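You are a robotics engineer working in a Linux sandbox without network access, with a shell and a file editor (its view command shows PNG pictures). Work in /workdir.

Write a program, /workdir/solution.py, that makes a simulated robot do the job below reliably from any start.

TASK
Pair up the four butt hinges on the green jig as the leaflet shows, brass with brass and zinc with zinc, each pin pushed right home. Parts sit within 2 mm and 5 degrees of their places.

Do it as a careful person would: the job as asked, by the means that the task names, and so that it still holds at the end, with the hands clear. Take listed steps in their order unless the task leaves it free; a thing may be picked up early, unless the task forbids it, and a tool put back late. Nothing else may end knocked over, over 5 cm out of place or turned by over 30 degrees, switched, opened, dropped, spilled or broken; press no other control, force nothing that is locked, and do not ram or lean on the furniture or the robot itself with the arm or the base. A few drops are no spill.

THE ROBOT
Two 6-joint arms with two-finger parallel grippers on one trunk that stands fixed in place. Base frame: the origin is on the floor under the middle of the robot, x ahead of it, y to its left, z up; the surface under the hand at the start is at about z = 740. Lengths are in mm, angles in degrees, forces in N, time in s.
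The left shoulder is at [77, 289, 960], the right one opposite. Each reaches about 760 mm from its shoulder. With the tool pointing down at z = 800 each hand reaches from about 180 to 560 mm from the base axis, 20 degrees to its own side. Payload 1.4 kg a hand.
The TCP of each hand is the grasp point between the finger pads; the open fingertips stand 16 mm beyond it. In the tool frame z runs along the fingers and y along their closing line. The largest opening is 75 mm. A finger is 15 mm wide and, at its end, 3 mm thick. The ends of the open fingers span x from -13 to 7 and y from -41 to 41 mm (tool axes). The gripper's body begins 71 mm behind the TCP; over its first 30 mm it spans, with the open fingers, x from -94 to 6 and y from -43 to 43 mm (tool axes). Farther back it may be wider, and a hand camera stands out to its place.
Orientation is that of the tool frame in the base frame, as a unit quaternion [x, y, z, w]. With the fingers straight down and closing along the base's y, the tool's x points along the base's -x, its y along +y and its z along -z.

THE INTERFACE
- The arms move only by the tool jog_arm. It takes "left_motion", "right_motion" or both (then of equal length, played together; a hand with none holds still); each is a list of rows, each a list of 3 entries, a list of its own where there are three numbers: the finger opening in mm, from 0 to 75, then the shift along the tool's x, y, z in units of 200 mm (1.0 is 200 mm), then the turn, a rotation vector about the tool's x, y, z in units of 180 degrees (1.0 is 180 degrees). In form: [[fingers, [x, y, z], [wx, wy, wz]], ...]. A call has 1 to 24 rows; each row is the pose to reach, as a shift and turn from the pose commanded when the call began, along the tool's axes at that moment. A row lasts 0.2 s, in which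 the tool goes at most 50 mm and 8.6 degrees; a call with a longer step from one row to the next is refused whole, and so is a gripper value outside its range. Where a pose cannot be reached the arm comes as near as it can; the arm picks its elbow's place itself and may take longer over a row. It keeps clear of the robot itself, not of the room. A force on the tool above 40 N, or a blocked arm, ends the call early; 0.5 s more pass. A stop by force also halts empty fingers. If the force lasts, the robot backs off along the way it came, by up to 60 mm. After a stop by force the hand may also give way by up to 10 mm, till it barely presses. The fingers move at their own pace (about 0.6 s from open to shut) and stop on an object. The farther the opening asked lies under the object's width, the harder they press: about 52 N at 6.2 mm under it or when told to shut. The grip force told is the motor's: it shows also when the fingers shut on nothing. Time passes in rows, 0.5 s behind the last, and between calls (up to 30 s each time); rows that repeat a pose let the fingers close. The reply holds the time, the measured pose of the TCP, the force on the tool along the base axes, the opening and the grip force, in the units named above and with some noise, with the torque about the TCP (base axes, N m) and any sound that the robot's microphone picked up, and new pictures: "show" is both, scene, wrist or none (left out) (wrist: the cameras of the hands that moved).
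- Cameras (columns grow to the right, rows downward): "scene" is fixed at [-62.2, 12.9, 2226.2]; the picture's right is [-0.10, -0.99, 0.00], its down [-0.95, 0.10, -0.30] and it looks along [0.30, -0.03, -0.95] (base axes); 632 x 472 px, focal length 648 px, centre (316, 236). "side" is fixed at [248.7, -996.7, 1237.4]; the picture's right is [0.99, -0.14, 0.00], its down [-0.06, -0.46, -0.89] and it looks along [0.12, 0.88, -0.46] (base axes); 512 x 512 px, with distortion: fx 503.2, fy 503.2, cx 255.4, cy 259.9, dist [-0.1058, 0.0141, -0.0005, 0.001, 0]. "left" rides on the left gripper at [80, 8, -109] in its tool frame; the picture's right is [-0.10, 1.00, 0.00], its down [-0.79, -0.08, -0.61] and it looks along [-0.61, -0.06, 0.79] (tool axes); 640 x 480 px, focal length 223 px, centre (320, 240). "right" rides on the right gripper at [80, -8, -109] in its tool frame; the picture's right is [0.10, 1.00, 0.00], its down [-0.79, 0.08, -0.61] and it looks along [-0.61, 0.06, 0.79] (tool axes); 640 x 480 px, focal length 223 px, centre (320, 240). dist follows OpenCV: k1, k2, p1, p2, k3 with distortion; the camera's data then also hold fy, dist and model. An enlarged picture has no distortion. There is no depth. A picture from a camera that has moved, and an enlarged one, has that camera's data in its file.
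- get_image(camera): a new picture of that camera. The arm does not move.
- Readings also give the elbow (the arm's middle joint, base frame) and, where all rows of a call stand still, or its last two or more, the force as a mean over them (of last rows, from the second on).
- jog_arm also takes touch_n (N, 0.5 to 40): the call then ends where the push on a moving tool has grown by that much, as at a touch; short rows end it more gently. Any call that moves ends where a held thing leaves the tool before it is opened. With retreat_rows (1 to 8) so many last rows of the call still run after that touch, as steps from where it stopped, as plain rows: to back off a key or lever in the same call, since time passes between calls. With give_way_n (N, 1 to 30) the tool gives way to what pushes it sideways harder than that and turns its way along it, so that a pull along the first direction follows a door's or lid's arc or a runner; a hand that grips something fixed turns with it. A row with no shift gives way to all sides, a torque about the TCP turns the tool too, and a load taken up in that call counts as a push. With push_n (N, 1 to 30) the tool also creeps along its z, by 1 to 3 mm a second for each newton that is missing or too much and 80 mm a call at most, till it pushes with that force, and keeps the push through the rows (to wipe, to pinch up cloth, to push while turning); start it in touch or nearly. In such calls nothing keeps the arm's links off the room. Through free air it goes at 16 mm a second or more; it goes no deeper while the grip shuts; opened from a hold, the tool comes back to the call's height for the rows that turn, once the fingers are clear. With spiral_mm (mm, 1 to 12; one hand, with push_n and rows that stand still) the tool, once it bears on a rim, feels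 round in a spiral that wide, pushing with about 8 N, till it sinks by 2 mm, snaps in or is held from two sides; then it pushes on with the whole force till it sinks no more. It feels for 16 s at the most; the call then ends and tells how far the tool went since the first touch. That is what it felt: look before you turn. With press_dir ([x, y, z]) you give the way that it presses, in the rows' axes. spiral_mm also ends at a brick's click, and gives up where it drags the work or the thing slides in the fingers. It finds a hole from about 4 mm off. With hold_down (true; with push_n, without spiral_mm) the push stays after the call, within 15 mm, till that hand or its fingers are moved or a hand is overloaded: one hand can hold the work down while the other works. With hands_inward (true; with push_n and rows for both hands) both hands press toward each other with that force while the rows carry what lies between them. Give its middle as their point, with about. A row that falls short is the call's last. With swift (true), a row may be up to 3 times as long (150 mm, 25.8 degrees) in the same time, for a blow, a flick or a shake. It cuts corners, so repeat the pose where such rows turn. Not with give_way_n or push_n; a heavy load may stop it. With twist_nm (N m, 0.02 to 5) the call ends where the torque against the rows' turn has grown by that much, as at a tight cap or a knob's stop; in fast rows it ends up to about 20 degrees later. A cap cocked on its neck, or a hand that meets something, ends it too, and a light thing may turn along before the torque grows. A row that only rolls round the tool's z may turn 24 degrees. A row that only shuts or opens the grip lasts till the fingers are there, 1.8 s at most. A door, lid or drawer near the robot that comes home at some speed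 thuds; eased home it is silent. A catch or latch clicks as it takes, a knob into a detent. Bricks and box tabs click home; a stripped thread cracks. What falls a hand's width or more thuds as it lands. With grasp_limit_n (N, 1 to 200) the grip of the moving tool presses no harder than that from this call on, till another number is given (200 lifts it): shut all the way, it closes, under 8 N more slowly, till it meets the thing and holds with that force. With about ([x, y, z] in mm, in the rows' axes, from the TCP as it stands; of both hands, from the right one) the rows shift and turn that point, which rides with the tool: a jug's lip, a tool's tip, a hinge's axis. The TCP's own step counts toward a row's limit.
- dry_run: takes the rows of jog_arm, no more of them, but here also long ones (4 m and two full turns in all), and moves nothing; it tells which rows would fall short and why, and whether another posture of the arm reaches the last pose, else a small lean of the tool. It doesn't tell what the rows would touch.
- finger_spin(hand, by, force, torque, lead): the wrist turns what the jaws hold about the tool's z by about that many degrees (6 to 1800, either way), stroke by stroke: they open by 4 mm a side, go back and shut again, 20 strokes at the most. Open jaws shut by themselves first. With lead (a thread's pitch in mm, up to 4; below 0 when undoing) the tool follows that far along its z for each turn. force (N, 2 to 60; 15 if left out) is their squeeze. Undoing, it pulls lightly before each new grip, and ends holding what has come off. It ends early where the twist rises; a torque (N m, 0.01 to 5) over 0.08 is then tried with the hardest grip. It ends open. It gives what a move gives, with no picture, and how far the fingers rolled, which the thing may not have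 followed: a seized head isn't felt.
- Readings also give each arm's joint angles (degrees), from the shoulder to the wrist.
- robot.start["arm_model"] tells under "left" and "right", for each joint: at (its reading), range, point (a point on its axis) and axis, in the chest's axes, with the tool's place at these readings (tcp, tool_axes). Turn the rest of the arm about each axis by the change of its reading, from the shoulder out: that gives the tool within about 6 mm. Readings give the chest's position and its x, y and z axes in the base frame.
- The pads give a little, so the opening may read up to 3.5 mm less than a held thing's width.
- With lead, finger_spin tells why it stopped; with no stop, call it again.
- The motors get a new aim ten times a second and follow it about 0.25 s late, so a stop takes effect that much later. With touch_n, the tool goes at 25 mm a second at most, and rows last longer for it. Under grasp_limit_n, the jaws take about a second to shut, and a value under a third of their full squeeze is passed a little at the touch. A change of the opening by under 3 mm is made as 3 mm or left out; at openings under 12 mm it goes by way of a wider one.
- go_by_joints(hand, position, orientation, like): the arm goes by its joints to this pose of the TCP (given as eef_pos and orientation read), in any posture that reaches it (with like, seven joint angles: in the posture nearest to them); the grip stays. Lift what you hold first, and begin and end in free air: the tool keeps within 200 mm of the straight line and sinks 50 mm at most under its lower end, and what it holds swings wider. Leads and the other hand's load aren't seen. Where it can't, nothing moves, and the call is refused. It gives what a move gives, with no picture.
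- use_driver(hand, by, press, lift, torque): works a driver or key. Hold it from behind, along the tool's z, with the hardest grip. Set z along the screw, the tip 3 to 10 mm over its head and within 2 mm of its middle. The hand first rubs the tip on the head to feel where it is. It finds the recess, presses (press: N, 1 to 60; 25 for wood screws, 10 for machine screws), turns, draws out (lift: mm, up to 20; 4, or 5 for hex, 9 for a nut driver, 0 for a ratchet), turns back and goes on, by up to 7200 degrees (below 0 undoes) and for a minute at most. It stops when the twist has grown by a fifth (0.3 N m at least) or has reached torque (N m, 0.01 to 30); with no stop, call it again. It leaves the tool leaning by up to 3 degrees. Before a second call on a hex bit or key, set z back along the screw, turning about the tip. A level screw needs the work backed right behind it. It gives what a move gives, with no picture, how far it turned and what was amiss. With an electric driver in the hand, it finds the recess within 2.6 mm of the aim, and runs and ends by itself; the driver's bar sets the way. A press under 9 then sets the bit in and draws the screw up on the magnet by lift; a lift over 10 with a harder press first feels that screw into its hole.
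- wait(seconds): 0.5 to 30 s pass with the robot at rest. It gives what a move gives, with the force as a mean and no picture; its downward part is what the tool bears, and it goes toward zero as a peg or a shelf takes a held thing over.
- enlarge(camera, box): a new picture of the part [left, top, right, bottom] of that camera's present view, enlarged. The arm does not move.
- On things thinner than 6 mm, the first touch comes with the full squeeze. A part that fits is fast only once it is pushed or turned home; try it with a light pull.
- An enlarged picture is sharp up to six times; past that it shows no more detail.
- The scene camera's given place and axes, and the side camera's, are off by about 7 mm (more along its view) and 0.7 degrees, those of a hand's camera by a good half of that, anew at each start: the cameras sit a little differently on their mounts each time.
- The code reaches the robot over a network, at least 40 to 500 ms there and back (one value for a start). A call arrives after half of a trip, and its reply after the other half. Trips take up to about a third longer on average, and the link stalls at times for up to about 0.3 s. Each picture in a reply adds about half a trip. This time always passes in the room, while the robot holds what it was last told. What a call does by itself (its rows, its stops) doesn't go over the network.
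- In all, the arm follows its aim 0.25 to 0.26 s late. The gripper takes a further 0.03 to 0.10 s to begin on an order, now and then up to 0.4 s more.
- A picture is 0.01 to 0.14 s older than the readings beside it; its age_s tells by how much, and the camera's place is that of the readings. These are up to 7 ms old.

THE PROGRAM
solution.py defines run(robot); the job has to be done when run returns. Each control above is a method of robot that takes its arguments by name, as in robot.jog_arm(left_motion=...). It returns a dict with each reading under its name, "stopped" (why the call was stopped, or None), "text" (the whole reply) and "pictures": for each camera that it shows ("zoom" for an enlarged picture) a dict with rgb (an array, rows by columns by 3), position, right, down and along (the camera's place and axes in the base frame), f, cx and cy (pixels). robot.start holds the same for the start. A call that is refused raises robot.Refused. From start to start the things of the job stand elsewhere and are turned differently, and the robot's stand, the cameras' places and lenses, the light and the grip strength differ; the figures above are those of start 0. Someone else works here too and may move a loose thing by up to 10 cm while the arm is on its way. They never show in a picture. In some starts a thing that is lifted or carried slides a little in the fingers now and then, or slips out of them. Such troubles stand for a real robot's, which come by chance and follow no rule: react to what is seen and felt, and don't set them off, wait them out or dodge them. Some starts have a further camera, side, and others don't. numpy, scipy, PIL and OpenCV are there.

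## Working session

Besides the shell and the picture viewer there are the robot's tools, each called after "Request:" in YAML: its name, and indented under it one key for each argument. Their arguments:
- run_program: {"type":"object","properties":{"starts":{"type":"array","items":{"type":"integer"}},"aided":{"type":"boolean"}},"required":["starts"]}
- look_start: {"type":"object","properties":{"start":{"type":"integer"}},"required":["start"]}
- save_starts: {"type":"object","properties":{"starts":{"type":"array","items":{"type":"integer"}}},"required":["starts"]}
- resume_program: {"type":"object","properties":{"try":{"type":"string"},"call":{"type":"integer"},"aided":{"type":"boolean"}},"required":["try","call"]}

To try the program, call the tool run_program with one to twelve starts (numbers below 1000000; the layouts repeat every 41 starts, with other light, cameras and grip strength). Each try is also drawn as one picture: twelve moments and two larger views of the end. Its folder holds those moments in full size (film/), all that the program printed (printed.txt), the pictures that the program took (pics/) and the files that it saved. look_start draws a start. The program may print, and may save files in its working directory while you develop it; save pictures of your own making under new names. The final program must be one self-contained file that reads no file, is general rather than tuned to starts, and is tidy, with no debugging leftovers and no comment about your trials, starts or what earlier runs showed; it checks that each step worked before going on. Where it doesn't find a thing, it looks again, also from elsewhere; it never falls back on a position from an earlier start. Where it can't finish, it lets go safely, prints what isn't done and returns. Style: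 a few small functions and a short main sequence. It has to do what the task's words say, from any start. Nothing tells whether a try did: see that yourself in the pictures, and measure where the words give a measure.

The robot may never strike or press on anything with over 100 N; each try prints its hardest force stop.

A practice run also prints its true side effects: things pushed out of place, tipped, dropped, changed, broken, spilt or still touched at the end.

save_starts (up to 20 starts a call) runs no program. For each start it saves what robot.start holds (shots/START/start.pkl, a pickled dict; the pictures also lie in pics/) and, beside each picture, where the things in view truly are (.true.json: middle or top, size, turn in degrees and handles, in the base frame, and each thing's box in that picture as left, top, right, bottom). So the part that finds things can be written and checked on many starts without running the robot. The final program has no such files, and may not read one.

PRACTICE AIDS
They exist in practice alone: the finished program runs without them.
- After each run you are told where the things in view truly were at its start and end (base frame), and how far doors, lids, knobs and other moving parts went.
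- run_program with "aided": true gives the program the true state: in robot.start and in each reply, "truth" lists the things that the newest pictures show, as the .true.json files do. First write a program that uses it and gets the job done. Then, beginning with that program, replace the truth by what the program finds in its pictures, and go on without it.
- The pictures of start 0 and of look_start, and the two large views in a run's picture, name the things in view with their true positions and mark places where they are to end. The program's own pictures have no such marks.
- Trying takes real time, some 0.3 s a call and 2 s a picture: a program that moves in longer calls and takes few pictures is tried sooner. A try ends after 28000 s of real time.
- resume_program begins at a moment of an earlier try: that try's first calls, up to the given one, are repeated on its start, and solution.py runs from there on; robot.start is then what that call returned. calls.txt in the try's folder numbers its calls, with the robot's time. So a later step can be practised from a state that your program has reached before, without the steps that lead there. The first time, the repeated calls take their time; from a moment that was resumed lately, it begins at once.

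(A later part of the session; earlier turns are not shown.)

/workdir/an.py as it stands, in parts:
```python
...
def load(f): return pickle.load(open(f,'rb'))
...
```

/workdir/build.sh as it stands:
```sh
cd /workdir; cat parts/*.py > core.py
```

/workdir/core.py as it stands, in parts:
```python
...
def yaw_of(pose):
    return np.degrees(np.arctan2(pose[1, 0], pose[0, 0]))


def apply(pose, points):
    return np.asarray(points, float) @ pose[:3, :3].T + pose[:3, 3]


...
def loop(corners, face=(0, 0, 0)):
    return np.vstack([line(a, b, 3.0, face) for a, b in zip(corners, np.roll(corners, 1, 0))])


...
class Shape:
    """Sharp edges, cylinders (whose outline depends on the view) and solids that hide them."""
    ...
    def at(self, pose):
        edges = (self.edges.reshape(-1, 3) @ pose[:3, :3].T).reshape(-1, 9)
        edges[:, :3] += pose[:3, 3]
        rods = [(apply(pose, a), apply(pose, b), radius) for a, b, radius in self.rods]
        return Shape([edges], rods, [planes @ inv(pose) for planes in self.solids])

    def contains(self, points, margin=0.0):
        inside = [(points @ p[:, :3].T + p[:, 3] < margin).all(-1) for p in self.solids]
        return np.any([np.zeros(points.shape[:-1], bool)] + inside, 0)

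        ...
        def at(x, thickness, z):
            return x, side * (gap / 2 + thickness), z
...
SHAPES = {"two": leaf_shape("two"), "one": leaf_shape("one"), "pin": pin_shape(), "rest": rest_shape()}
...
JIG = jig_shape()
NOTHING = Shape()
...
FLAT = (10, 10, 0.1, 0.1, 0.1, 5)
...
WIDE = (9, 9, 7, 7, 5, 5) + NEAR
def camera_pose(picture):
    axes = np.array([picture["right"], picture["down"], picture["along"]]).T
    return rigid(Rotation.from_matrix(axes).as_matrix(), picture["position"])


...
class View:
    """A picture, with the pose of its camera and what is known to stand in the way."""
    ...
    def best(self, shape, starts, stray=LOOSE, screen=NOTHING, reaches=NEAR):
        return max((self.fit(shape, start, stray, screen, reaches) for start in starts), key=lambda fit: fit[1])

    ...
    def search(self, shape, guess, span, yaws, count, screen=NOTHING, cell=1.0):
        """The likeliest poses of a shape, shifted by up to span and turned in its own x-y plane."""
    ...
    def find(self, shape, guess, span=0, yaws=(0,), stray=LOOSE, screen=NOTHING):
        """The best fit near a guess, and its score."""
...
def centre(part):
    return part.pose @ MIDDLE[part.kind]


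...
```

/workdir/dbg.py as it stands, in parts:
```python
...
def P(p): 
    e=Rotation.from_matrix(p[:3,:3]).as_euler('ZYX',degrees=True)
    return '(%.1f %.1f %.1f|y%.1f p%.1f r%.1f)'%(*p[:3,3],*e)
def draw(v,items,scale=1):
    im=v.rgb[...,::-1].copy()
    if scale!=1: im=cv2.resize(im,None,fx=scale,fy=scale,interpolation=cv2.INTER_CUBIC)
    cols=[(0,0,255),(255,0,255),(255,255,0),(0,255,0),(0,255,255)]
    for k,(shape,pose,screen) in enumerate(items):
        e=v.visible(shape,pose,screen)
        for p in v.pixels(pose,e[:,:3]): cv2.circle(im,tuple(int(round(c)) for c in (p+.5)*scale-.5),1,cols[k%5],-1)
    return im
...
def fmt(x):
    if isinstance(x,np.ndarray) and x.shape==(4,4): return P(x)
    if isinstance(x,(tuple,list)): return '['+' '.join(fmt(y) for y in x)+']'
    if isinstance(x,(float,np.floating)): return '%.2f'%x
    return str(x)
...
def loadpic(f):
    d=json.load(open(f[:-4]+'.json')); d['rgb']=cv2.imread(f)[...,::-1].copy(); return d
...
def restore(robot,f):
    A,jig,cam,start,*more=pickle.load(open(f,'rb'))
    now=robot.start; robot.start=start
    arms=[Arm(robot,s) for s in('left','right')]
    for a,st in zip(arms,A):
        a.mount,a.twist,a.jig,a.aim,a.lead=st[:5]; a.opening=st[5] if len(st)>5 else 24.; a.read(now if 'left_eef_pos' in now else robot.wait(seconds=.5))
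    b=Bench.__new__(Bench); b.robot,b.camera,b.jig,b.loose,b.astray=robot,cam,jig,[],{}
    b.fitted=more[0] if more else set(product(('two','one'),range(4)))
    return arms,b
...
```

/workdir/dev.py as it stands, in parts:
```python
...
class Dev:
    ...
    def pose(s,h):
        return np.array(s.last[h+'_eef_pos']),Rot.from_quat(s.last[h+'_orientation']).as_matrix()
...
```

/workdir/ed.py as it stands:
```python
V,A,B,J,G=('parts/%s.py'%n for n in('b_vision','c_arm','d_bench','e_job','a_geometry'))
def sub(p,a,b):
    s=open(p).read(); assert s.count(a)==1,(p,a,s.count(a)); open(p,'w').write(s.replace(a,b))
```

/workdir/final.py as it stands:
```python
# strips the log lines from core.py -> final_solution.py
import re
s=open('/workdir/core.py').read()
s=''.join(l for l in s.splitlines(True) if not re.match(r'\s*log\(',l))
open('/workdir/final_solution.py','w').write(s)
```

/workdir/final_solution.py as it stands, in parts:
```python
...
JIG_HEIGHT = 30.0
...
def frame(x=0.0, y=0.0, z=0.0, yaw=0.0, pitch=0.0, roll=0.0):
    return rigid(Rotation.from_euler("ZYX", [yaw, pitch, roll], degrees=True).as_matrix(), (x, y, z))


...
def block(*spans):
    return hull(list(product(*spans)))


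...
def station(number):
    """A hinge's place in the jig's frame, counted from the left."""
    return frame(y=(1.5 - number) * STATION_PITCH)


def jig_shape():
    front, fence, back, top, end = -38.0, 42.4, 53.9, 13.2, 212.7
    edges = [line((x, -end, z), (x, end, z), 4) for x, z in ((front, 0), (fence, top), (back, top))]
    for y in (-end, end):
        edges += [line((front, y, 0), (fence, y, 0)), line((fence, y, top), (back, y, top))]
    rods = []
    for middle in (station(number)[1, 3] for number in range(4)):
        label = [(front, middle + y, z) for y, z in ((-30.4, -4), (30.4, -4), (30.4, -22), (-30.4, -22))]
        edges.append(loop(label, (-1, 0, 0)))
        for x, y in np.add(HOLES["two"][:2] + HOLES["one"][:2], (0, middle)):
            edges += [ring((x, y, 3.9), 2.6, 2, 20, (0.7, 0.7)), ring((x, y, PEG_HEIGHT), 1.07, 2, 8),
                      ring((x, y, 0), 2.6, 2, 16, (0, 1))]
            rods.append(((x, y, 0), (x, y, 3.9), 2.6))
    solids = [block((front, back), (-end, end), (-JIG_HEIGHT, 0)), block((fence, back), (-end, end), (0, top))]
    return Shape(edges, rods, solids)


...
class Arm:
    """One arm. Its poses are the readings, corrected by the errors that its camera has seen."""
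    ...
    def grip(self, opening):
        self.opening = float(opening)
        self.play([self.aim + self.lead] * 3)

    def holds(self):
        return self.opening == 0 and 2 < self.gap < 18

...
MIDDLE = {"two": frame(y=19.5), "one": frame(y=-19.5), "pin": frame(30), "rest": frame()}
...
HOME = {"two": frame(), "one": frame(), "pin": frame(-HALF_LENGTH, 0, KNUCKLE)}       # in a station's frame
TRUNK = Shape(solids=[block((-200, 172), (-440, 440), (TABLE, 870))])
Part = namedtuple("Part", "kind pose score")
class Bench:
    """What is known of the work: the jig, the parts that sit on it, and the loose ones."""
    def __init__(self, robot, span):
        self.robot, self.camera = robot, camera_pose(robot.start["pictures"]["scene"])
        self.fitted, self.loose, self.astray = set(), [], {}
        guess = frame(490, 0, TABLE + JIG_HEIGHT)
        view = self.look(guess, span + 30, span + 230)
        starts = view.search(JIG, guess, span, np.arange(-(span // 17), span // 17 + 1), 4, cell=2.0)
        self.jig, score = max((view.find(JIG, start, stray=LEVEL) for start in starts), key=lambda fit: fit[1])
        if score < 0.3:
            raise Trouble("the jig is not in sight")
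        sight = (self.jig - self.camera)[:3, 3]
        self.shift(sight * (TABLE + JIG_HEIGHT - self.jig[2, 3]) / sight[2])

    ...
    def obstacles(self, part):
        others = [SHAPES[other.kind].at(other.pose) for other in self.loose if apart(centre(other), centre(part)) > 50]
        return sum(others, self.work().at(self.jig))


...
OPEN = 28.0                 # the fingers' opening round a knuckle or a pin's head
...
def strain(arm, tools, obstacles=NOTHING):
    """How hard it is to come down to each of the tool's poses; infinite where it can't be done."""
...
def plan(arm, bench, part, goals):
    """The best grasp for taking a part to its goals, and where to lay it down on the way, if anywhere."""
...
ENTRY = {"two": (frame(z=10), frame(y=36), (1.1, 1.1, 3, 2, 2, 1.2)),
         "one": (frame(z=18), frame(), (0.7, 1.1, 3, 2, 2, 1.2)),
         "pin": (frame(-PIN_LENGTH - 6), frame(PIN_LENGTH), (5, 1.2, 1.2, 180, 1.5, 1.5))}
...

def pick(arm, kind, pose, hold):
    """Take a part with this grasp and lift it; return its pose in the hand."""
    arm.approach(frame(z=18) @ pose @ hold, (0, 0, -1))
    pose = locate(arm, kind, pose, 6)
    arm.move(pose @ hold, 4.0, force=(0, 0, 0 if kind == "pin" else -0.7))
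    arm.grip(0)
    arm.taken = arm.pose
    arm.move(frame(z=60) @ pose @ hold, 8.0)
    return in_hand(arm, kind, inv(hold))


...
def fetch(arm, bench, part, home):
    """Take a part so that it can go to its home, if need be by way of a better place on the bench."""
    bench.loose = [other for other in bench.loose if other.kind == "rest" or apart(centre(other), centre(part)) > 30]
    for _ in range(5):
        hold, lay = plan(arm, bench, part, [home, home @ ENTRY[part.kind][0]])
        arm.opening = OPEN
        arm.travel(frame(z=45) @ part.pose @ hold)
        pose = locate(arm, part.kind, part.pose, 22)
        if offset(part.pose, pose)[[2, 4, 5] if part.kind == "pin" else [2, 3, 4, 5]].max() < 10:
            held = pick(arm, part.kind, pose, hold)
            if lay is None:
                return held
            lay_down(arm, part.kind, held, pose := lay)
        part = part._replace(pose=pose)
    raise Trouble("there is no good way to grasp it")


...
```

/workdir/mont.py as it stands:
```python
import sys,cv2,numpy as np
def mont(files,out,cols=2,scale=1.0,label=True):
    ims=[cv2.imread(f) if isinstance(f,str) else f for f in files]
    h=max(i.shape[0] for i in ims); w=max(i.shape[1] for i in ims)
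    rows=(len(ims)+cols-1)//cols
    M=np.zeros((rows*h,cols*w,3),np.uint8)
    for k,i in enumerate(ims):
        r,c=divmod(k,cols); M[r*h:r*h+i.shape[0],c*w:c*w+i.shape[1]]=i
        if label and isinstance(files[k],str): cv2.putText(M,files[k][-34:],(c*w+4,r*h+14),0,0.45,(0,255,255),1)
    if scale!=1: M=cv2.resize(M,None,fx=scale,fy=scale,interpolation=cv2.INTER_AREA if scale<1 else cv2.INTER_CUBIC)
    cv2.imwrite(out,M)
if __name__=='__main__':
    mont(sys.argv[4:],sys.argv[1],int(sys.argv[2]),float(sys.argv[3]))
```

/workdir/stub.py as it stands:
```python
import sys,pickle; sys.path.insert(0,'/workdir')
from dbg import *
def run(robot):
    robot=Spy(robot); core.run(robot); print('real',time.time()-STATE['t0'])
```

```bash
cd /workdir && P=runs/031_start20/pics; python3 mont.py m.png 3 0.75 $P/120_zoom.png $P/125_zoom.png $P/127_zoom.png $P/137_zoom.png $P/142_zoom.png $P/144_zoom.png $P/334_zoom.png $P/338_zoom.png $P/340_zoom.png; cat $P/125_zoom.json; sed -n 95,150p runs/031_start20/calls.txt | tr '\n' ';'; cat parts/d_bench.py | sed -n 105,200p
```

```text
{"position": [417.2, -247.7, 846.5], "right": [-0.9777, 0.0008, -0.2096], "down": [-0.1986, 0.3161, 0.9277], "along": [0.0669, 0.9487, -0.3089], "f": 762.5, "cx": 157.4, "cy": 510.4, "age_s": 0.119}95 236.0 s enlarge;96 250.7 s jog_arm;97 251.7 s jog_arm;98 252.6 s jog_arm;99 252.8 s enlarge;100 256.1 s jog_arm;101 256.3 s enlarge;102 258.6 s jog_arm;103 260.1 s jog_arm;104 262.5 s jog_arm;105 264.0 s jog_arm;106 265.8 s jog_arm;107 266.7 s jog_arm;108 272.3 s jog_arm;109 273.2 s jog_arm;110 273.4 s enlarge;111 288.4 s jog_arm;112 289.3 s jog_arm;113 290.3 s jog_arm;114 290.5 s enlarge;115 301.2 s jog_arm;116 301.4 s enlarge;117 303.5 s jog_arm;118 305.1 s jog_arm;119 307.4 s jog_arm;120 309.0 s jog_arm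;121 310.8 s jog_arm;122 311.7 s jog_arm;123 317.2 s jog_arm;124 317.5 s enlarge;125 333.3 s jog_arm;126 334.3 s jog_arm;127 335.2 s jog_arm;128 335.5 s enlarge;129 338.7 s jog_arm;130 338.9 s enlarge;131 341.2 s jog_arm;132 342.8 s jog_arm;133 345.1 s jog_arm;134 346.7 s jog_arm;135 348.4 s jog_arm;136 349.4 s jog_arm;137 354.9 s jog_arm;138 355.9 s jog_arm;139 356.1 s enlarge;140 371.6 s jog_arm;141 372.6 s jog_arm;142 373.5 s jog_arm;143 373.8 s enlarge;144 384.7 s jog_arm;145 384.9 s enlarge;146 387.2 s jog_arm;147 388.8 s jog_arm;148 391.1 s jog_arm;149 392.7 s jog_arm;150 394.4 s jog_arm;def calibrate(arm, bench, height, least):
    """Over the jig, learn how the hand and its camera truly stand."""
    spot = station(1.5 - 1.5 * arm.sign)
    arm.opening = 60.0
    arm.travel(bench.jig @ spot @ frame(-25, 0, height, pitch=-20) @ DOWN)
    find_mount(arm, least)
    view = arm.look(patch(bench.jig @ spot @ frame(y=-30 * arm.sign), 70, 120))
    guesses = [bench.jig @ spot @ frame(0, 0, 0, 0, *lean) @ inv(spot) for lean in product((0, -3, 3), repeat=2)]
    starts = [start for guess in guesses for start in view.search(JIG, guess, 45, range(-6, 7, 2), 3, cell=1.5)]
    seen, score = view.best(JIG, starts, reaches=WIDE)
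    log("jig", seen, score, view=view, items=[(JIG, seen)])
    if score < 0.5:
        raise Trouble(f"the {arm.side} hand does not see the jig")
    arm.jig = arm.true_up(np.radians(turn_of(bench.jig @ inv(seen)))) @ seen
    arm.park()


# ---------------------------------------------------------------- planning a grasp

OPEN = 28.0                 # the fingers' opening round a knuckle or a pin's head
HAND = np.array([(x, side * y, z) for side in (1, -1) for x, y, z in (
    (6, 17, 16), (-7, 17, 16), (6, 20, 3), (-17, 18, 3), (6, 22, -10), (-27, 20, -10), (6, 30, -28), (-45, 24, -28),
    (6, 40, -45), (-62, 30, -45), (12, 48, -62), (-94, 48, -62), (75, 20, -100), (105, 20, -115))])


def grasps(kind):
    """Ways to hold a part, as the tool's poses in its frame, and how awkward each is."""
    poses, costs = [], []
    spots = {"two": (24, -25), "one": (0,), "pin": (0,)}[kind]
    for spot, flip, tilt, roll in product(spots, (0, 180), range(-10, 45, 5), (0, 6, -6, 12, -12)):
        depth = 5.5 if kind == "pin" else KNUCKLE - PLATE - 8.5 * abs(np.sin(np.radians(roll)))
        inset = (depth - 6 * np.sin(np.radians(abs(tilt)))) / np.cos(np.radians(tilt))
        axis = frame(tilt / 6 - 12) if kind == "pin" else frame(spot, 0, KNUCKLE)
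        poses.append(axis @ frame(roll=roll) @ frame(yaw=flip, pitch=-tilt) @ DOWN @ frame(z=inset - FINGERTIP))
        costs.append(((tilt - 15) / 12) ** 2 + (roll / 5) ** 2 + (spot * (flip - 90) > 0))
    return np.array(poses), np.array(costs)


def strain(arm, tools, obstacles=NOTHING):
    """How hard it is to come down to each of the tool's poses; infinite where it can't be done."""
    joints, low = arm.solve(tools)
    high = arm.solve(frame(z=45) @ tools)[1]
    points = np.einsum("nij,kj->nki", tools[:, :3, :3], HAND) + tools[:, None, :3, 3]
    stretch = (np.maximum(0, 58 - np.degrees(joints[:, 2])) / 13) ** 2
    touches = obstacles.contains(points, 2.0).sum(1) + obstacles.contains(points, -2.0).sum(1)
    blocked, cramped = (TRUNK.contains(points, margin).any(1) for margin in (3.0, 10.0))
    return np.where(low & high & ~blocked, stretch + 20 * touches + 1.5 * cramped, np.inf)


def plan(arm, bench, part, goals):
    """The best grasp for taking a part to its goals, and where to lay it down on the way, if anywhere."""
    holds, costs = grasps(part.kind)
    obstacles = bench.obstacles(part)
    taking = costs + strain(arm, part.pose @ holds, obstacles)
    fitting = np.max([strain(arm, goal @ holds) for goal in goals], 0)
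    direct = taking + fitting
    best = (direct.min(), holds[direct.argmin()], None)
    if best[0] > (30 if part.kind == "pin" else 5) + (costs + fitting).min():
        first, second = np.argsort(taking)[:12], np.argsort(costs + fitting)[:12]
        spots = [frame(*centre(part)[:2, 3], TABLE)] + [
            frame(bench.jig[0, 3] + x, bench.jig[1, 3] + y * arm.sign, TABLE)
            for x in (-100, -140, -180, -50, 0) for y in range(80, 460, 40)]
        spots = [spot for spot in spots if bench.is_free(spot)]
        for spot in sorted(spots, key=lambda spot: apart(spot, centre(part)))[:14]:
            lying = LYING[part.kind] @ inv(MIDDLE[part.kind])
            lays = np.array([spot @ frame(yaw=yaw) @ lying for yaw in range(0, 360, 20)])
            tools = (lays[:, None] @ holds[np.r_[first, second]]).reshape(-1, 4, 4)
            both = strain(arm, tools, obstacles).reshape(len(lays), 2, -1) + (taking[first], (costs + fitting)[second])
            total = both.min(2).sum(1) + 3 + apart(spot, centre(part)) / 100
            total += [(yaw_of(lay) / 120) ** 2 for lay in lays]
            if total.min() < best[0]:
                best = (total.min(), holds[first[both[total.argmin(), 0].argmin()]], lays[total.argmin()])
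    if not np.isfinite(best[0]):
        raise Trouble("there is no way to grasp it")
    log("plan", best)
    return best[1:]
```

View /workdir/m.png

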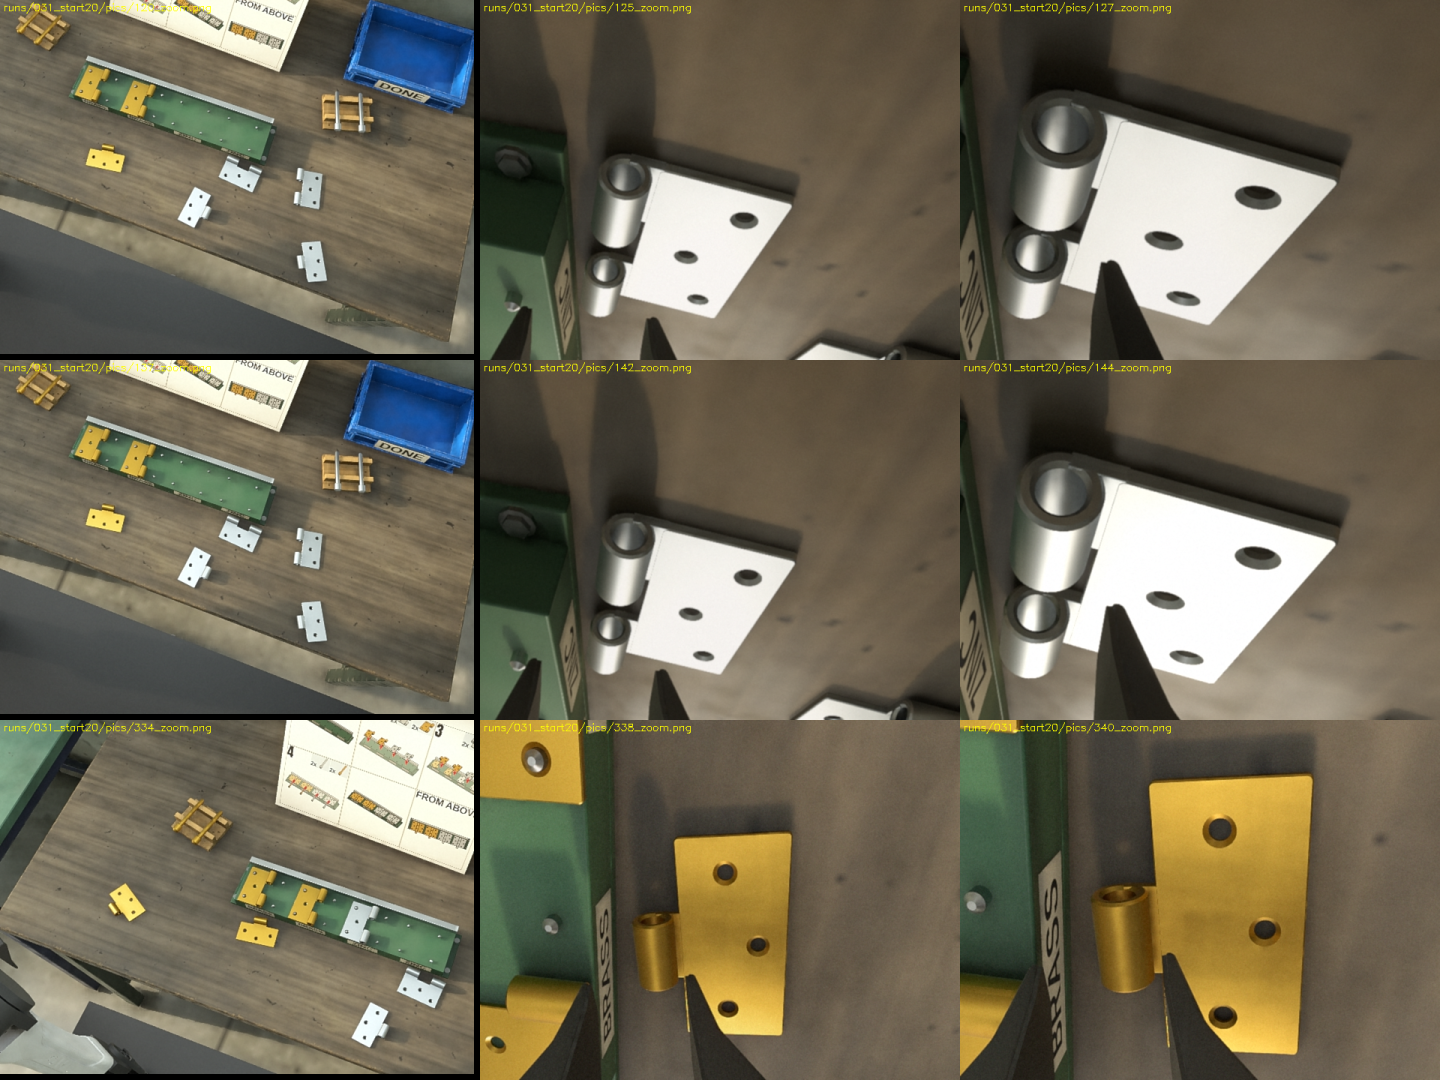

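```bash
cd /workdir
mkdir -p keep/parts_031 && cp parts/*.py keep/parts_031/ && grep -n "OPEN\|holds()\|log(" parts/*.py | cut -c1-170; python3 - <<'E'
import pickle,numpy as np
s=pickle.load(open('/workdir/shots/0/start.pkl','rb'))
print(s['arm_model']['left']['range'])
E
cat shots/0/pics/000_scene.true.json | head -c 1500
```

```text
parts/c_arm.py:147:            log("   STOP short", inv(goal) @ self.pose, self.reply["text"][:300])
parts/d_bench.py:99:    log("fingers", inv(arm.pose) @ fingers, score, view=view, items=[(finger_shape(arm.gap), fingers)])
parts/d_bench.py:115:    log("jig", seen, score, view=view, items=[(JIG, seen)])
parts/d_bench.py:124:OPEN = 28.0                 # the fingers' opening round a knuckle or a pin's head
parts/d_bench.py:179:    log("plan", best)
parts/e_job.py:28:    log("locate", pose, score, len(fits), view=view, items=[(SHAPES[kind], pose)])
parts/e_job.py:39:    log("down", inv(pose @ hold) @ arm.pose)
parts/e_job.py:41:    log("gripped", arm.gap, inv(pose @ hold) @ arm.pose)
parts/e_job.py:49:    if not arm.holds():
parts/e_job.py:54:    log("held", inv(guess) @ pose, score, view=view, items=[(SHAPES[kind], pose)])
parts/e_job.py:74:        log("wide", score)
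parts/e_job.py:75:    log("home", inv(jig @ station(number) @ HOME[kind]) @ pose, score, jig, view=view, items=[(bench.work(), jig, screen), (SHAPES[kind], pose)])
parts/e_job.py:89:        log("mate", inv(home) @ mate, score)
parts/e_job.py:106:    log("inspect", inv(home) @ pose, score, view=view, items=[(SHAPES[kind], pose)])
parts/e_job.py:129:    arm.grip(OPEN - 4)
parts/e_job.py:183:            if arm.holds():
parts/e_job.py:186:            if not arm.holds() or (np.abs(miss) < (8, 5, 6)).all():
parts/e_job.py:198:        if arm.holds():
parts/e_job.py:204:            if arm.holds():
parts/e_job.py:239:        log("strays", *[(part.pose, part.score) for part in distinct(parts)], view=surveys[-1], items=[(SHAPES[kind], part.pose) for part in distinct(p
parts/e_job.py:244:        log("parts", *[(part.pose, part.score, view.metal(SHAPES[kind], part.pose)) for part in distinct(parts) if part.score > 0.3], view=view, items=
parts/e_job.py:255:        arm.opening = OPEN
parts/e_job.py:269:    if arm.holds():
parts/e_job.py:288:            log("=====", kind, number)
parts/e_job.py:290:            log("survey", *[(part.kind, part.pose, round(part.score, 2)) for part in bench.loose], view=surveys[-1], items=[(SHAPES[part.kind], part.po
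parts/e_job.py:338:            log("state", arms, bench)
[[-148.0, 173.0], [-88.0, 118.0], [0.0, 0.0], [2.0, 175.0], [-88.0, 88.0], [2.0, 178.0], [-118.0, 118.0]]
{"time_s": 0.0, "things": [{"name": "brass two-knuckle leaf", "centre": [309.0, 99.0, 747.0], "size": [53.0, 76.0, 14.0], "yaw": -77.0, "tilt": 0, "foot_top_z": [740.0, 754.0], "box": [247, 260, 278, 297]}, {"name": "brass one-knuckle leaf", "centre": [333.0, 202.0, 747.0], "size": [53.0, 76.0, 14.0], "yaw": -99.0, "tilt": 0, "foot_top_z": [740.0, 754.0], "box": [206, 258, 231, 290]}, {"name": "brass hinge pin", "centre": [502.0, 300.0, 766.0], "size": [14.0, 14.0, 91.0], "yaw": -93.0, "tilt": 90, "foot_top_z": [759.0, 773.0], "box": [168, 188, 174, 225]}, {"name": "brass two-knuckle leaf", "centre": [482.0, 393.0, 747.0], "size": [53.0, 76.0, 14.0], "yaw": -71.0, "tilt": 0, "foot_top_z": [740.0, 754.0], "box": [120, 203, 150, 240]}, {"name": "brass one-knuckle leaf", "centre": [376.0, 450.0, 747.0], "size": [53.0, 76.0, 14.0], "yaw": -166.0, "tilt": 0, "foot_top_z": [740.0, 754.0], "box": [95, 254, 130, 282]}, {"name": "brass hinge pin", "centre": [500.0, 250.0, 766.0], "size": [14.0, 14.0, 91.0], "yaw": -93.0, "tilt": 90, "foot_top_z": [759.0, 773.0], "box": [189, 187, 194, 219]}, {"name": "zinc two-knuckle leaf", "centre": [295.0, -211.0, 747.0], "size": [53.0, 76.0, 14.0], "yaw": -99.0, "tilt": 0, "foot_top_z": [740.0, 754.0], "box": [382, 255, 406, 288]}, {"name": "zinc one-knuckle leaf", "centre": [257.0, -340.0, 747.0], "size": [53.0, 76.0, 14.0], "yaw": 61.0, "tilt": 0, "foot_top_z": [740.0, 754.0], "box": [435, 263, 462, 298]}, {"name": "zinc hinge pin", "centre": [5
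```

```bash
cd /workdir && python3 - <<'E'
from ed import *
sub(B,'''OPEN = 28.0                 # the fingers' opening round a knuckle or a pin's head
''','')
sub(B,'''    for spot, flip, tilt, roll in product(spots, (0, 180), range(-10, 45, 5), (0, 6, -6, 12, -12)):
''','''    turns = list(product((0, 180), (0, 6, -6, 12, -12))) + ([] if kind == "pin" else [(90, 0), (-90, 0)])
    for spot, (yaw, roll), tilt in product(spots, turns, range(-10, 45, 5)):
''')
sub(B,'''frame(yaw=flip, pitch=-tilt)''','''frame(yaw=yaw, pitch=-tilt)''')
sub(B,'''        costs.append(((tilt - 15) / 12) ** 2 + (roll / 5) ** 2 + (spot * (flip - 90) > 0))
    return np.array(poses), np.array(costs)
''','''        awkward = ((tilt - 15) / 12) ** 2 + (roll / 5) ** 2 + (spot * (yaw - 90) > 0)
        costs.append(14 - tilt / 10 if is_endwise(poses[-1]) else awkward)
    return np.array(poses), np.array(costs)


def is_endwise(holds):
    """Does a grasp take a knuckle by its ends? That only serves to get a leaf out of a tight place."""
    return np.abs(holds[..., 0, 1]) > 0.5
''')
sub(B,'''    fitting = np.max([strain(arm, goal @ holds) for goal in goals], 0)
''','''    for tools in (inv(missed) @ part.pose @ holds for missed in bench.missed):
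        taking += 15 * ((norm(tools[:, :3, 3], axis=1) < 20) & (np.abs(tools[:, 1, 1]) > 0.8))
    fitting = np.where(is_endwise(holds), np.inf, np.max([strain(arm, goal @ holds) for goal in goals], 0))
''')
sub(B,'''self.fitted, self.loose, self.astray = set(), [], {}''','''self.fitted, self.loose, self.astray = set(), [], {}
        self.missed = []        # the tool's poses where the fingers have shut on nothing''')
sub(A,'''2 < self.gap < 18''','''2 < self.gap < 28''')
sub(J,'''arm.grip(OPEN - 4)''','''arm.grip(max(24, arm.gap + 10))''')
sub(J,'''        arm.opening = OPEN
''','''        arm.opening = 39.0 if is_endwise(hold) else 28.0
''')
sub(J,'''def pick(arm, kind, pose, hold):''','''def pick(arm, bench, kind, pose, hold):''')
sub(J,'''pick(arm, part.kind, pose, hold)''','''pick(arm, bench, part.kind, pose, hold)''')
sub(J,'''    arm.taken = arm.pose
''','''    arm.taken = arm.pose
    if not arm.holds():
        bench.missed.append(pose @ hold)
''')
E
sed -i 's/b.loose,b.astray=robot,cam,jig,\[\],{}/b.loose,b.astray,b.missed=robot,cam,jig,[],{},[]/' dbg.py
sh build.sh; python3 final.py; python3 lint.py final_solution.py; diff keep/solution_030.py final_solution.py
cat > z40.py <<'E'
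# offline: plan for leaves moved anywhere within 100 mm of their places
import sys,pickle,time
from dbg import *
core.log=lambda *a,**k: L.append(a)
L=[]
class R: pass
def setup(s):
    r=R(); r.start=pickle.load(open(f'shots/{s}/start.pkl','rb'))
    th=json.load(open(f'shots/{s}/pics/000_scene.true.json'))['things']
    return r,th
if __name__=='__main__':
    r,th=setup(0)
    print([(t['name'],t['centre'],t['size'],t['yaw']) for t in th if 'leaf' not in t['name'] or 'leaflet' in t['name']])
    arm=Arm(r,'right'); b=Bench.__new__(Bench); b.jig=frame(485,100,770); b.fitted={('two',0),('two',1)}; b.loose=[]; b.missed=[]
    for kind,x,y,yaw in (('two',412,-96,92),('two',420,-96,90),('two',405,-96,90),('two',400,-96,70),('one',411,-60,-83),('one',420,-60,-90),('one',405,-60,-90),('one',405,-60,0),('two',405,-60,0)):
        part=Part(kind,frame(x,y,740,yaw)@inv(MIDDLE[kind]),1); home=b.jig@station(2)
        t=time.time(); plan(arm,b,part,[home,home@ENTRY[kind][0]]); print(kind,x,y,yaw,fmt(L[-1][1]),round(time.time()-t,1))
E
python3 z40.py
```

```text
undefined set()
592c592
<         return self.opening == 0 and 2 < self.gap < 18
---
>         return self.opening == 0 and 2 < self.gap < 28
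618a619
>         self.missed = []        # the tool's poses where the fingers have shut on nothing
723d723
< OPEN = 28.0                 # the fingers' opening round a knuckle or a pin's head
733c733,734
<     for spot, flip, tilt, roll in product(spots, (0, 180), range(-10, 45, 5), (0, 6, -6, 12, -12)):
---
>     turns = list(product((0, 180), (0, 6, -6, 12, -12))) + ([] if kind == "pin" else [(90, 0), (-90, 0)])
>     for spot, (yaw, roll), tilt in product(spots, turns, range(-10, 45, 5)):
737,738c738,740
<         poses.append(axis @ frame(roll=roll) @ frame(yaw=flip, pitch=-tilt) @ DOWN @ frame(z=inset - FINGERTIP))
<         costs.append(((tilt - 15) / 12) ** 2 + (roll / 5) ** 2 + (spot * (flip - 90) > 0))
---
>         poses.append(axis @ frame(roll=roll) @ frame(yaw=yaw, pitch=-tilt) @ DOWN @ frame(z=inset - FINGERTIP))
>         awkward = ((tilt - 15) / 12) ** 2 + (roll / 5) ** 2 + (spot * (yaw - 90) > 0)
>         costs.append(14 - tilt / 10 if is_endwise(poses[-1]) else awkward)
741a744,748
> def is_endwise(holds):
>     """Does a grasp take a knuckle by its ends? That only serves to get a leaf out of a tight place."""
>     return np.abs(holds[..., 0, 1]) > 0.5
> 
> 
758c765,767
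<     fitting = np.max([strain(arm, goal @ holds) for goal in goals], 0)
---
>     for tools in (inv(missed) @ part.pose @ holds for missed in bench.missed):
>         taking += 15 * ((norm(tools[:, :3, 3], axis=1) < 20) & (np.abs(tools[:, 1, 1]) > 0.8))
>     fitting = np.where(is_endwise(holds), np.inf, np.max([strain(arm, goal @ holds) for goal in goals], 0))
811c820
< def pick(arm, kind, pose, hold):
---
> def pick(arm, bench, kind, pose, hold):
817a827,828
>     if not arm.holds():
>         bench.missed.append(pose @ hold)
899c910
<     arm.grip(OPEN - 4)
---
>     arm.grip(max(24, arm.gap + 10))
1023c1034
<         arm.opening = OPEN
---
>         arm.opening = 39.0 if is_endwise(hold) else 28.0
1027c1038
<             held = pick(arm, part.kind, pose, hold)
---
>             held = pick(arm, bench, part.kind, pose, hold)
[('brass hinge pin', [502.0, 300.0, 766.0], [14.0, 14.0, 91.0], -93.0), ('brass hinge pin', [500.0, 250.0, 766.0], [14.0, 14.0, 91.0], -93.0), ('zinc hinge pin', [559.0, -346.0, 766.0], [14.0, 14.0, 91.0], -82.0), ('zinc hinge pin', [565.0, -395.0, 766.0], [14.0, 14.0, 91.0], -82.0), ('brass pin rest', [507.0, 275.0, 753.0], [100.0, 80.0, 26.0], -93.0), ('butt hinge leaflet', [704.0, 34.0, 873.0], [420.0, 193.0, 265.0], -82.0), ('zinc pin rest', [567.0, -370.0, 753.0], [100.0, 80.0, 26.0], -82.0)]
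two 412 -96 92 [11.10 (-36.3 -2.8 20.4|y170.1 p39.0 r164.5) None] 1.1
two 420 -96 90 [5.34 (-34.8 0.0 18.9|y180.0 p40.0 r180.0) None] 0.1
two 405 -96 90 [1.21 (-29.6 0.0 19.9|y180.0 p20.0 r180.0) None] 0.1
two 400 -96 70 [1.21 (-29.6 0.0 19.9|y180.0 p20.0 r180.0) None] 0.1
one 411 -60 -83 [14.04 (-0.0 -9.8 18.9|y-90.0 p40.0 r-180.0) (385.0 -40.5 740.0|y0.0 p0.0 r0.0)] 1.0
one 420 -60 -90 [54.13 (-0.0 -9.8 18.9|y-90.0 p40.0 r-180.0) (385.0 -40.5 740.0|y0.0 p0.0 r0.0)] 1.0
one 405 -60 -90 [5.54 (3.6 -1.4 20.6|y1.6 p14.9 r-173.8) (397.5 -45.1 740.0|y-40.0 p0.0 r0.0)] 1.0
one 405 -60 0 [0.78 (-5.9 0.0 19.8|y180.0 p25.0 r180.0) None] 0.1
two 405 -60 0 [1.21 (-29.6 0.0 19.9|y180.0 p20.0 r180.0) None] 0.1
```

```bash
cd /workdir && cat > z41.py <<'E'
import sys
from z40 import *
from multiprocessing import Pool
def one(s):
    rng=np.random.default_rng(s); r,th=setup(s); out=[]
    arms=[Arm(r,'left'),Arm(r,'right')]
    lv=[t for t in th if 'knuckle' in t['name']]
    # jig from the saved scene picture
    pic=r.start['pictures']['scene']; v=View(pic,camera_pose(pic))
    st=v.search(JIG,frame(490,0,770),170,np.arange(-10,11),4,cell=2.0)
    jig,sc=max((v.find(JIG,x,stray=FLAT) for x in st),key=lambda f:f[1])
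    jig=frame(round((jig[0,3]-35)/50)*50+35,round(jig[1,3]/50)*50,770)
    def part(t,d=(0,0)):
        kind='two' if 'two' in t['name'] else 'one'
        return Part(kind,frame(t['centre'][0]+d[0],t['centre'][1]+d[1],740,t['yaw']+90)@inv(MIDDLE[kind]),1)
    pins=[t for t in th if 'hinge pin' in t['name']]
    rests=[Part('rest',frame(*((np.add(a['centre'],b['centre'])/2)[:2]),740,a['yaw']+90)@frame(5),1) for a,b in (pins[:2],pins[2:])]
    for t in lv:
        arm=arms['zinc' in t['name']]
        for k in range(12):
            a=rng.uniform(0,6.283); d=rng.uniform(40,100)*np.array([np.cos(a),np.sin(a)])
            p=part(t,d); b=Bench.__new__(Bench); b.jig=jig; b.missed=[]
            b.fitted={('two',i) for i in range(4)} if p.kind=='one' else set()
            b.loose=[part(o) for o in lv if o is not t and not(p.kind=='one' and 'two' in o['name'])]+rests
            pts=apply(p.pose@MIDDLE[p.kind],[(x,y,1) for x in np.linspace(-38,38,9) for y in np.linspace(-26,26,7)])
            if sum([SHAPES[o.kind].at(o.pose) for o in b.loose],JIG.at(jig)).contains(pts,1.0).any() or pts[:,0].min()<185: continue
            home=jig@station(0 if arm.sign>0 else 3)
            try: plan(arm,b,p,[home,home@ENTRY[p.kind][0]]); c,h,lay=L[-1][1]; e=bool(is_endwise(h))
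            except Trouble: c,e,lay=np.inf,False,None
            out.append((s,p.kind,centre(p)[:2,3].round(),round(yaw_of(p.pose)),c,e,lay is not None,jig[:2,3],sc))
    return out
if __name__=='__main__':
    import os; print(os.cpu_count())
    with Pool(4) as P_: res=sum(P_.map(one,range(20)),[])
    pickle.dump(res,open('mc.pkl','wb'))
    c=np.array([r[4] for r in res]); print(len(c),'inf',np.isinf(c).sum(),'>20',(c>20).sum(),'end',sum(r[5] for r in res),'lay',sum(r[6] for r in res))
    for r in [r for r in res if r[4]>20][:70]: print(fmt(r))
E
OMP_NUM_THREADS=1 OPENBLAS_NUM_THREADS=1 timeout 570 python3 z41.py
```

```text
2
1451 inf 2 >20 2 end 2 lay 402
[13 two [ 696. -544.] -149 inf False False [ 485. -100.] 0.86]
[15 one [ 222. -329.] 101 inf False False [ 435. -100.] 0.70]
```

```bash
cd /workdir && grep -n "contains" parts/*.py; cat > z42.py <<'E'
from dbg import *
from mont import mont
ims=[]
for f,jig in (('runs/031_start20/pics/017_zoom.png',frame(485,100,770)),('runs/031_start20/pics/023_zoom.png',frame(485,100,770))):
    pic=loadpic(f); v=View(pic,camera_pose(pic))
    st=[s for g in [jig@frame(0,0,0,0,*l) for l in product((0,-3,3),repeat=2)] for s in v.search(JIG,g,45,range(-6,7,2),3,cell=1.5)]
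    seen,sc=v.best(JIG,st,reaches=WIDE); print(P(seen),sc)
    sh=Shape([loop([(-38,s*212.7,z),(53.9,s*212.7,z),(53.9,s*(212.7+20),z),(-38,s*(212.7+20),z)]) for s in(1,-1) for z in(-22,)])
    ims.append(draw(v,[(JIG,seen,NOTHING),(sh,seen,NOTHING)],1.3))
mont(ims,'m.png',2)
E
python3 z42.py
```

```text
parts/a_geometry.py:136:    def contains(self, points, margin=0.0):
parts/d_bench.py:156:    touches = obstacles.contains(points, 2.0).sum(1) + obstacles.contains(points, -2.0).sum(1)
parts/d_bench.py:157:    blocked, cramped = (TRUNK.contains(points, margin).any(1) for margin in (3.0, 10.0))
(484.3 101.4 773.2|y-0.2 p0.4 r0.8) 0.6940347601707294
(485.9 91.4 774.5|y0.3 p0.5 r-1.1) 0.7260645532742626
```

View /workdir/m.png

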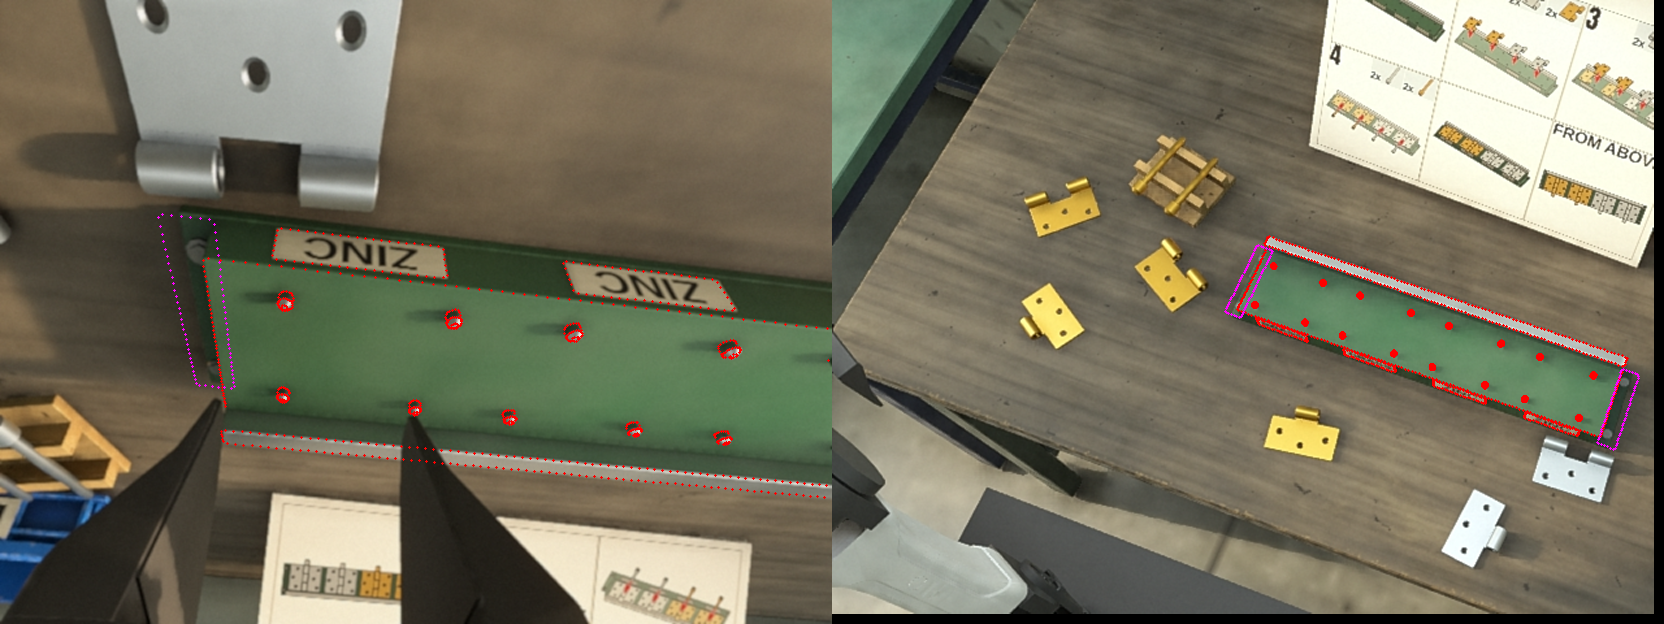

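Request:
save_starts:
  starts: [20,21,22,23,24,25,26,27,28,29,30,31]

```text
shots/20: start.pkl, pics/000_scene.true.json, pics/000_right.true.json, pics/000_left.true.json, pics/000_side.true.json
shots/21: start.pkl, pics/000_scene.true.json, pics/000_right.true.json, pics/000_left.true.json, pics/000_side.true.json
shots/22: start.pkl, pics/000_scene.true.json, pics/000_right.true.json, pics/000_left.true.json, pics/000_side.true.json
shots/23: start.pkl, pics/000_scene.true.json, pics/000_right.true.json, pics/000_left.true.json, pics/000_side.true.json
shots/24: start.pkl, pics/000_scene.true.json, pics/000_right.true.json, pics/000_left.true.json, pics/000_side.true.json
shots/25: start.pkl, pics/000_scene.true.json, pics/000_right.true.json, pics/000_left.true.json, pics/000_side.true.json
shots/26: start.pkl, pics/000_scene.true.json, pics/000_right.true.json, pics/000_left.true.json, pics/000_side.true.json
shots/27: start.pkl, pics/000_scene.true.json, pics/000_right.true.json, pics/000_left.true.json, pics/000_side.true.json
shots/28: start.pkl, pics/000_scene.true.json, pics/000_right.true.json, pics/000_left.true.json, pics/000_side.true.json
shots/29: start.pkl, pics/000_scene.true.json, pics/000_right.true.json, pics/000_left.true.json, pics/000_side.true.json
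shots/30: start.pkl, pics/000_scene.true.json, pics/000_right.true.json, pics/000_left.true.json, pics/000_side.true.json
shots/31: start.pkl, pics/000_scene.true.json, pics/000_right.true.json, pics/000_left.true.json, pics/000_side.true.json
```

```bash
cd /workdir && python3 - <<'E'
from ed import *
sub(G,'''    def contains(self, points, margin=0.0):
        inside = [(points @ p[:, :3].T + p[:, 3] < margin).all(-1) for p in self.solids]
        return np.any([np.zeros(points.shape[:-1], bool)] + inside, 0)
''','''    def clearance(self, clouds):
        """About how far each cloud of points keeps from the solids; below zero where it enters one."""
        gaps = [(clouds @ planes[:, :3].T + planes[:, 3]).max(2).min(1) for planes in self.solids]
        return np.min([np.full(len(clouds), np.inf)] + gaps, 0)
''')
sub(G,'''    solids = [block((front, back), (-end, end), (-JIG_HEIGHT, 0)), block((fence, back), (-end, end), (0, top))]
''','''    solids = [block((front, back), (-end, end), (-JIG_HEIGHT, 0)), block((fence, back), (-end, end), (0, top)),
              block((front, back), (-end - 13, end + 13), (-JIG_HEIGHT, -19))]
''')
sub(B,'''HAND = np.array([(x, side * y, z) for side in (1, -1) for x, y, z in (
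    (6, 17, 16), (-7, 17, 16), (6, 20, 3), (-17, 18, 3), (6, 22, -10), (-27, 20, -10), (6, 30, -28), (-45, 24, -28),
    (6, 40, -45), (-62, 30, -45), (12, 48, -62), (-94, 48, -62), (75, 20, -100), (105, 20, -115))])
''','''def hand_points():
    """Points on the outside of the open fingers, the gripper's body and its camera, in the tool's frame."""
    rungs = [((6, 17, 16), (-7, 17, 16)), ((6, 22, -10), (-27, 20, -10)), ((6, 30, -28), (-45, 24, -28)),
             ((6, 40, -45), (-62, 30, -45)), ((12, 48, -62), (-94, 48, -62))]
    rungs = np.vstack([np.linspace(a, b, count, endpoint=False) for a, b, count in zip(rungs, rungs[1:], (5, 3, 2, 1))]
                      + [rungs[-1:]])
    side = np.vstack([*np.linspace(rungs[:, 0], rungs[:, 1], 4), (75, 20, -100), (105, 20, -115)])
    return np.vstack([side, side * (1, -1, 1)])


HAND = hand_points()
''')
sub(B,'''    touches = obstacles.contains(points, 2.0).sum(1) + obstacles.contains(points, -2.0).sum(1)
    blocked, cramped = (TRUNK.contains(points, margin).any(1) for margin in (3.0, 10.0))
    return np.where(low & high & ~blocked, stretch + 20 * touches + 1.5 * cramped, np.inf)
''','''    tight, trunk = np.clip(6 - obstacles.clearance(points), 0, 15) ** 2, TRUNK.clearance(points)
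    return np.where(low & high & (trunk > 3), stretch + tight + 1.5 * (trunk < 10), np.inf)
''')
E
sh build.sh; python3 final.py; python3 lint.py final_solution.py; python3 z40.py | tail -9
cat > z43.py <<'E'
# old vs new plans on the known layouts
import sys,importlib.util
from z40 import *
from multiprocessing import Pool
sp=importlib.util.spec_from_file_location('old','keep/solution_030.py'); old=importlib.util.module_from_spec(sp); sp.loader.exec_module(old)
def one(s):
    r,th=setup(s); out=[]
    pic=r.start['pictures']['scene']; v=View(pic,camera_pose(pic))
    st=v.search(JIG,frame(490,0,770),170,np.arange(-10,11),4,cell=2.0)
    jig,sc=max((v.find(JIG,x,stray=FLAT) for x in st),key=lambda f:f[1])
    jig=frame(round((jig[0,3]-35)/50)*50+35,round(jig[1,3]/50)*50,770)
    def part(t):
        kind='two' if 'two' in t['name'] else 'one' if 'one-' in t['name'] else 'pin'
        return Part(kind,frame(t['centre'][0],t['centre'][1],766 if kind=='pin' else 740,t['yaw']+90)@inv(MIDDLE[kind]),1)
    lv=[t for t in th if 'knuckle' in t['name'] or 'hinge pin' in t['name']]
    pins=[t for t in th if 'hinge pin' in t['name']]
    if len(pins)<4: return []
    rests=[Part('rest',frame(*((np.add(a['centre'],b['centre'])/2)[:2]),740,a['yaw']+90)@frame(5),1) for a,b in (pins[:2],pins[2:])]
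    for t in lv:
        p=part(t); res=[]
        for m in (old,core):
            arm=m.Arm(r,'right' if 'zinc' in t['name'] else 'left')
            b=m.Bench.__new__(m.Bench); b.jig=jig; b.missed=[]
            order=['two','one','pin']; b.fitted=set(product(order[:order.index(p.kind)],range(4)))
            b.loose=[q for q in (part(o) for o in lv if o is not t) if q.kind!='pin' and order.index(q.kind)>=order.index(p.kind)]+rests
            home=jig@station(0 if arm.sign>0 else 3)@HOME[p.kind]
            res.append(m.plan(arm,b,p,[home,home@ENTRY[p.kind][0]]))
        if not np.allclose(res[0][0],res[1][0]) or (res[0][1] is None)!=(res[1][1] is None): out.append(f'{s} {p.kind} {centre(p)[:2,3].round()} {fmt(res[0])} -> {fmt(L[-1][1])}')
    return out
if __name__=='__main__':
    with Pool(2) as P_: res=sum(P_.map(one,range(32)),[])
    print(len(res)); print('\n'.join(res[:40]))
E
OMP_NUM_THREADS=1 OPENBLAS_NUM_THREADS=1 timeout 560 python3 z43.py
```

```text
undefined set()
two 412 -96 92 [14.59 (-25.0 9.8 18.9|y90.0 p40.0 r180.0) (397.5 -114.9 740.0|y40.0 p0.0 r0.0)] 1.7
two 420 -96 90 [33.32 (24.0 9.8 18.9|y90.0 p40.0 r180.0) (397.5 -114.9 740.0|y40.0 p0.0 r0.0)] 1.9
two 405 -96 90 [4.96 (-31.3 1.4 20.7|y-177.2 p24.9 r-173.4) None] 0.2
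two 400 -96 70 [1.21 (-29.6 0.0 19.9|y180.0 p20.0 r180.0) None] 0.2
one 411 -60 -83 [14.04 (-0.0 -9.8 18.9|y-90.0 p40.0 r-180.0) (385.0 -40.5 740.0|y0.0 p0.0 r0.0)] 1.5
one 420 -60 -90 [32.78 (-0.0 -9.8 18.9|y-90.0 p40.0 r-180.0) (385.0 -40.5 740.0|y0.0 p0.0 r0.0)] 1.6
one 405 -60 -90 [10.31 (3.9 -3.0 21.3|y3.2 p14.7 r-167.6) (397.5 -45.1 740.0|y-40.0 p0.0 r0.0)] 1.7
one 405 -60 0 [0.78 (-5.9 0.0 19.8|y180.0 p25.0 r180.0) None] 0.1
two 405 -60 0 [1.21 (-29.6 0.0 19.9|y180.0 p20.0 r180.0) None] 0.2
3
12 two [399. 228.] [(20.6 0.0 19.8|y180.0 p15.0 r180.0) None] -> [0.17 (19.4 0.0 19.9|y180.0 p20.0 r180.0) None]
16 pin [596. 168.] [(-12.9 0.0 11.6|y180.0 p20.0 r180.0) None] -> [5.93 (-12.3 1.2 11.2|y-178.9 p9.9 r-173.9) None]
20 two [412. -96.] [(-36.3 -2.8 20.4|y170.1 p39.0 r164.5) None] -> [13.52 (-25.0 9.8 18.9|y90.0 p40.0 r180.0) (401.9 -109.8 740.0|y60.0 p0.0 r0.0)]
```

```bash
cd /workdir && cp stub.py solution.py
```

```text
(no output)
```

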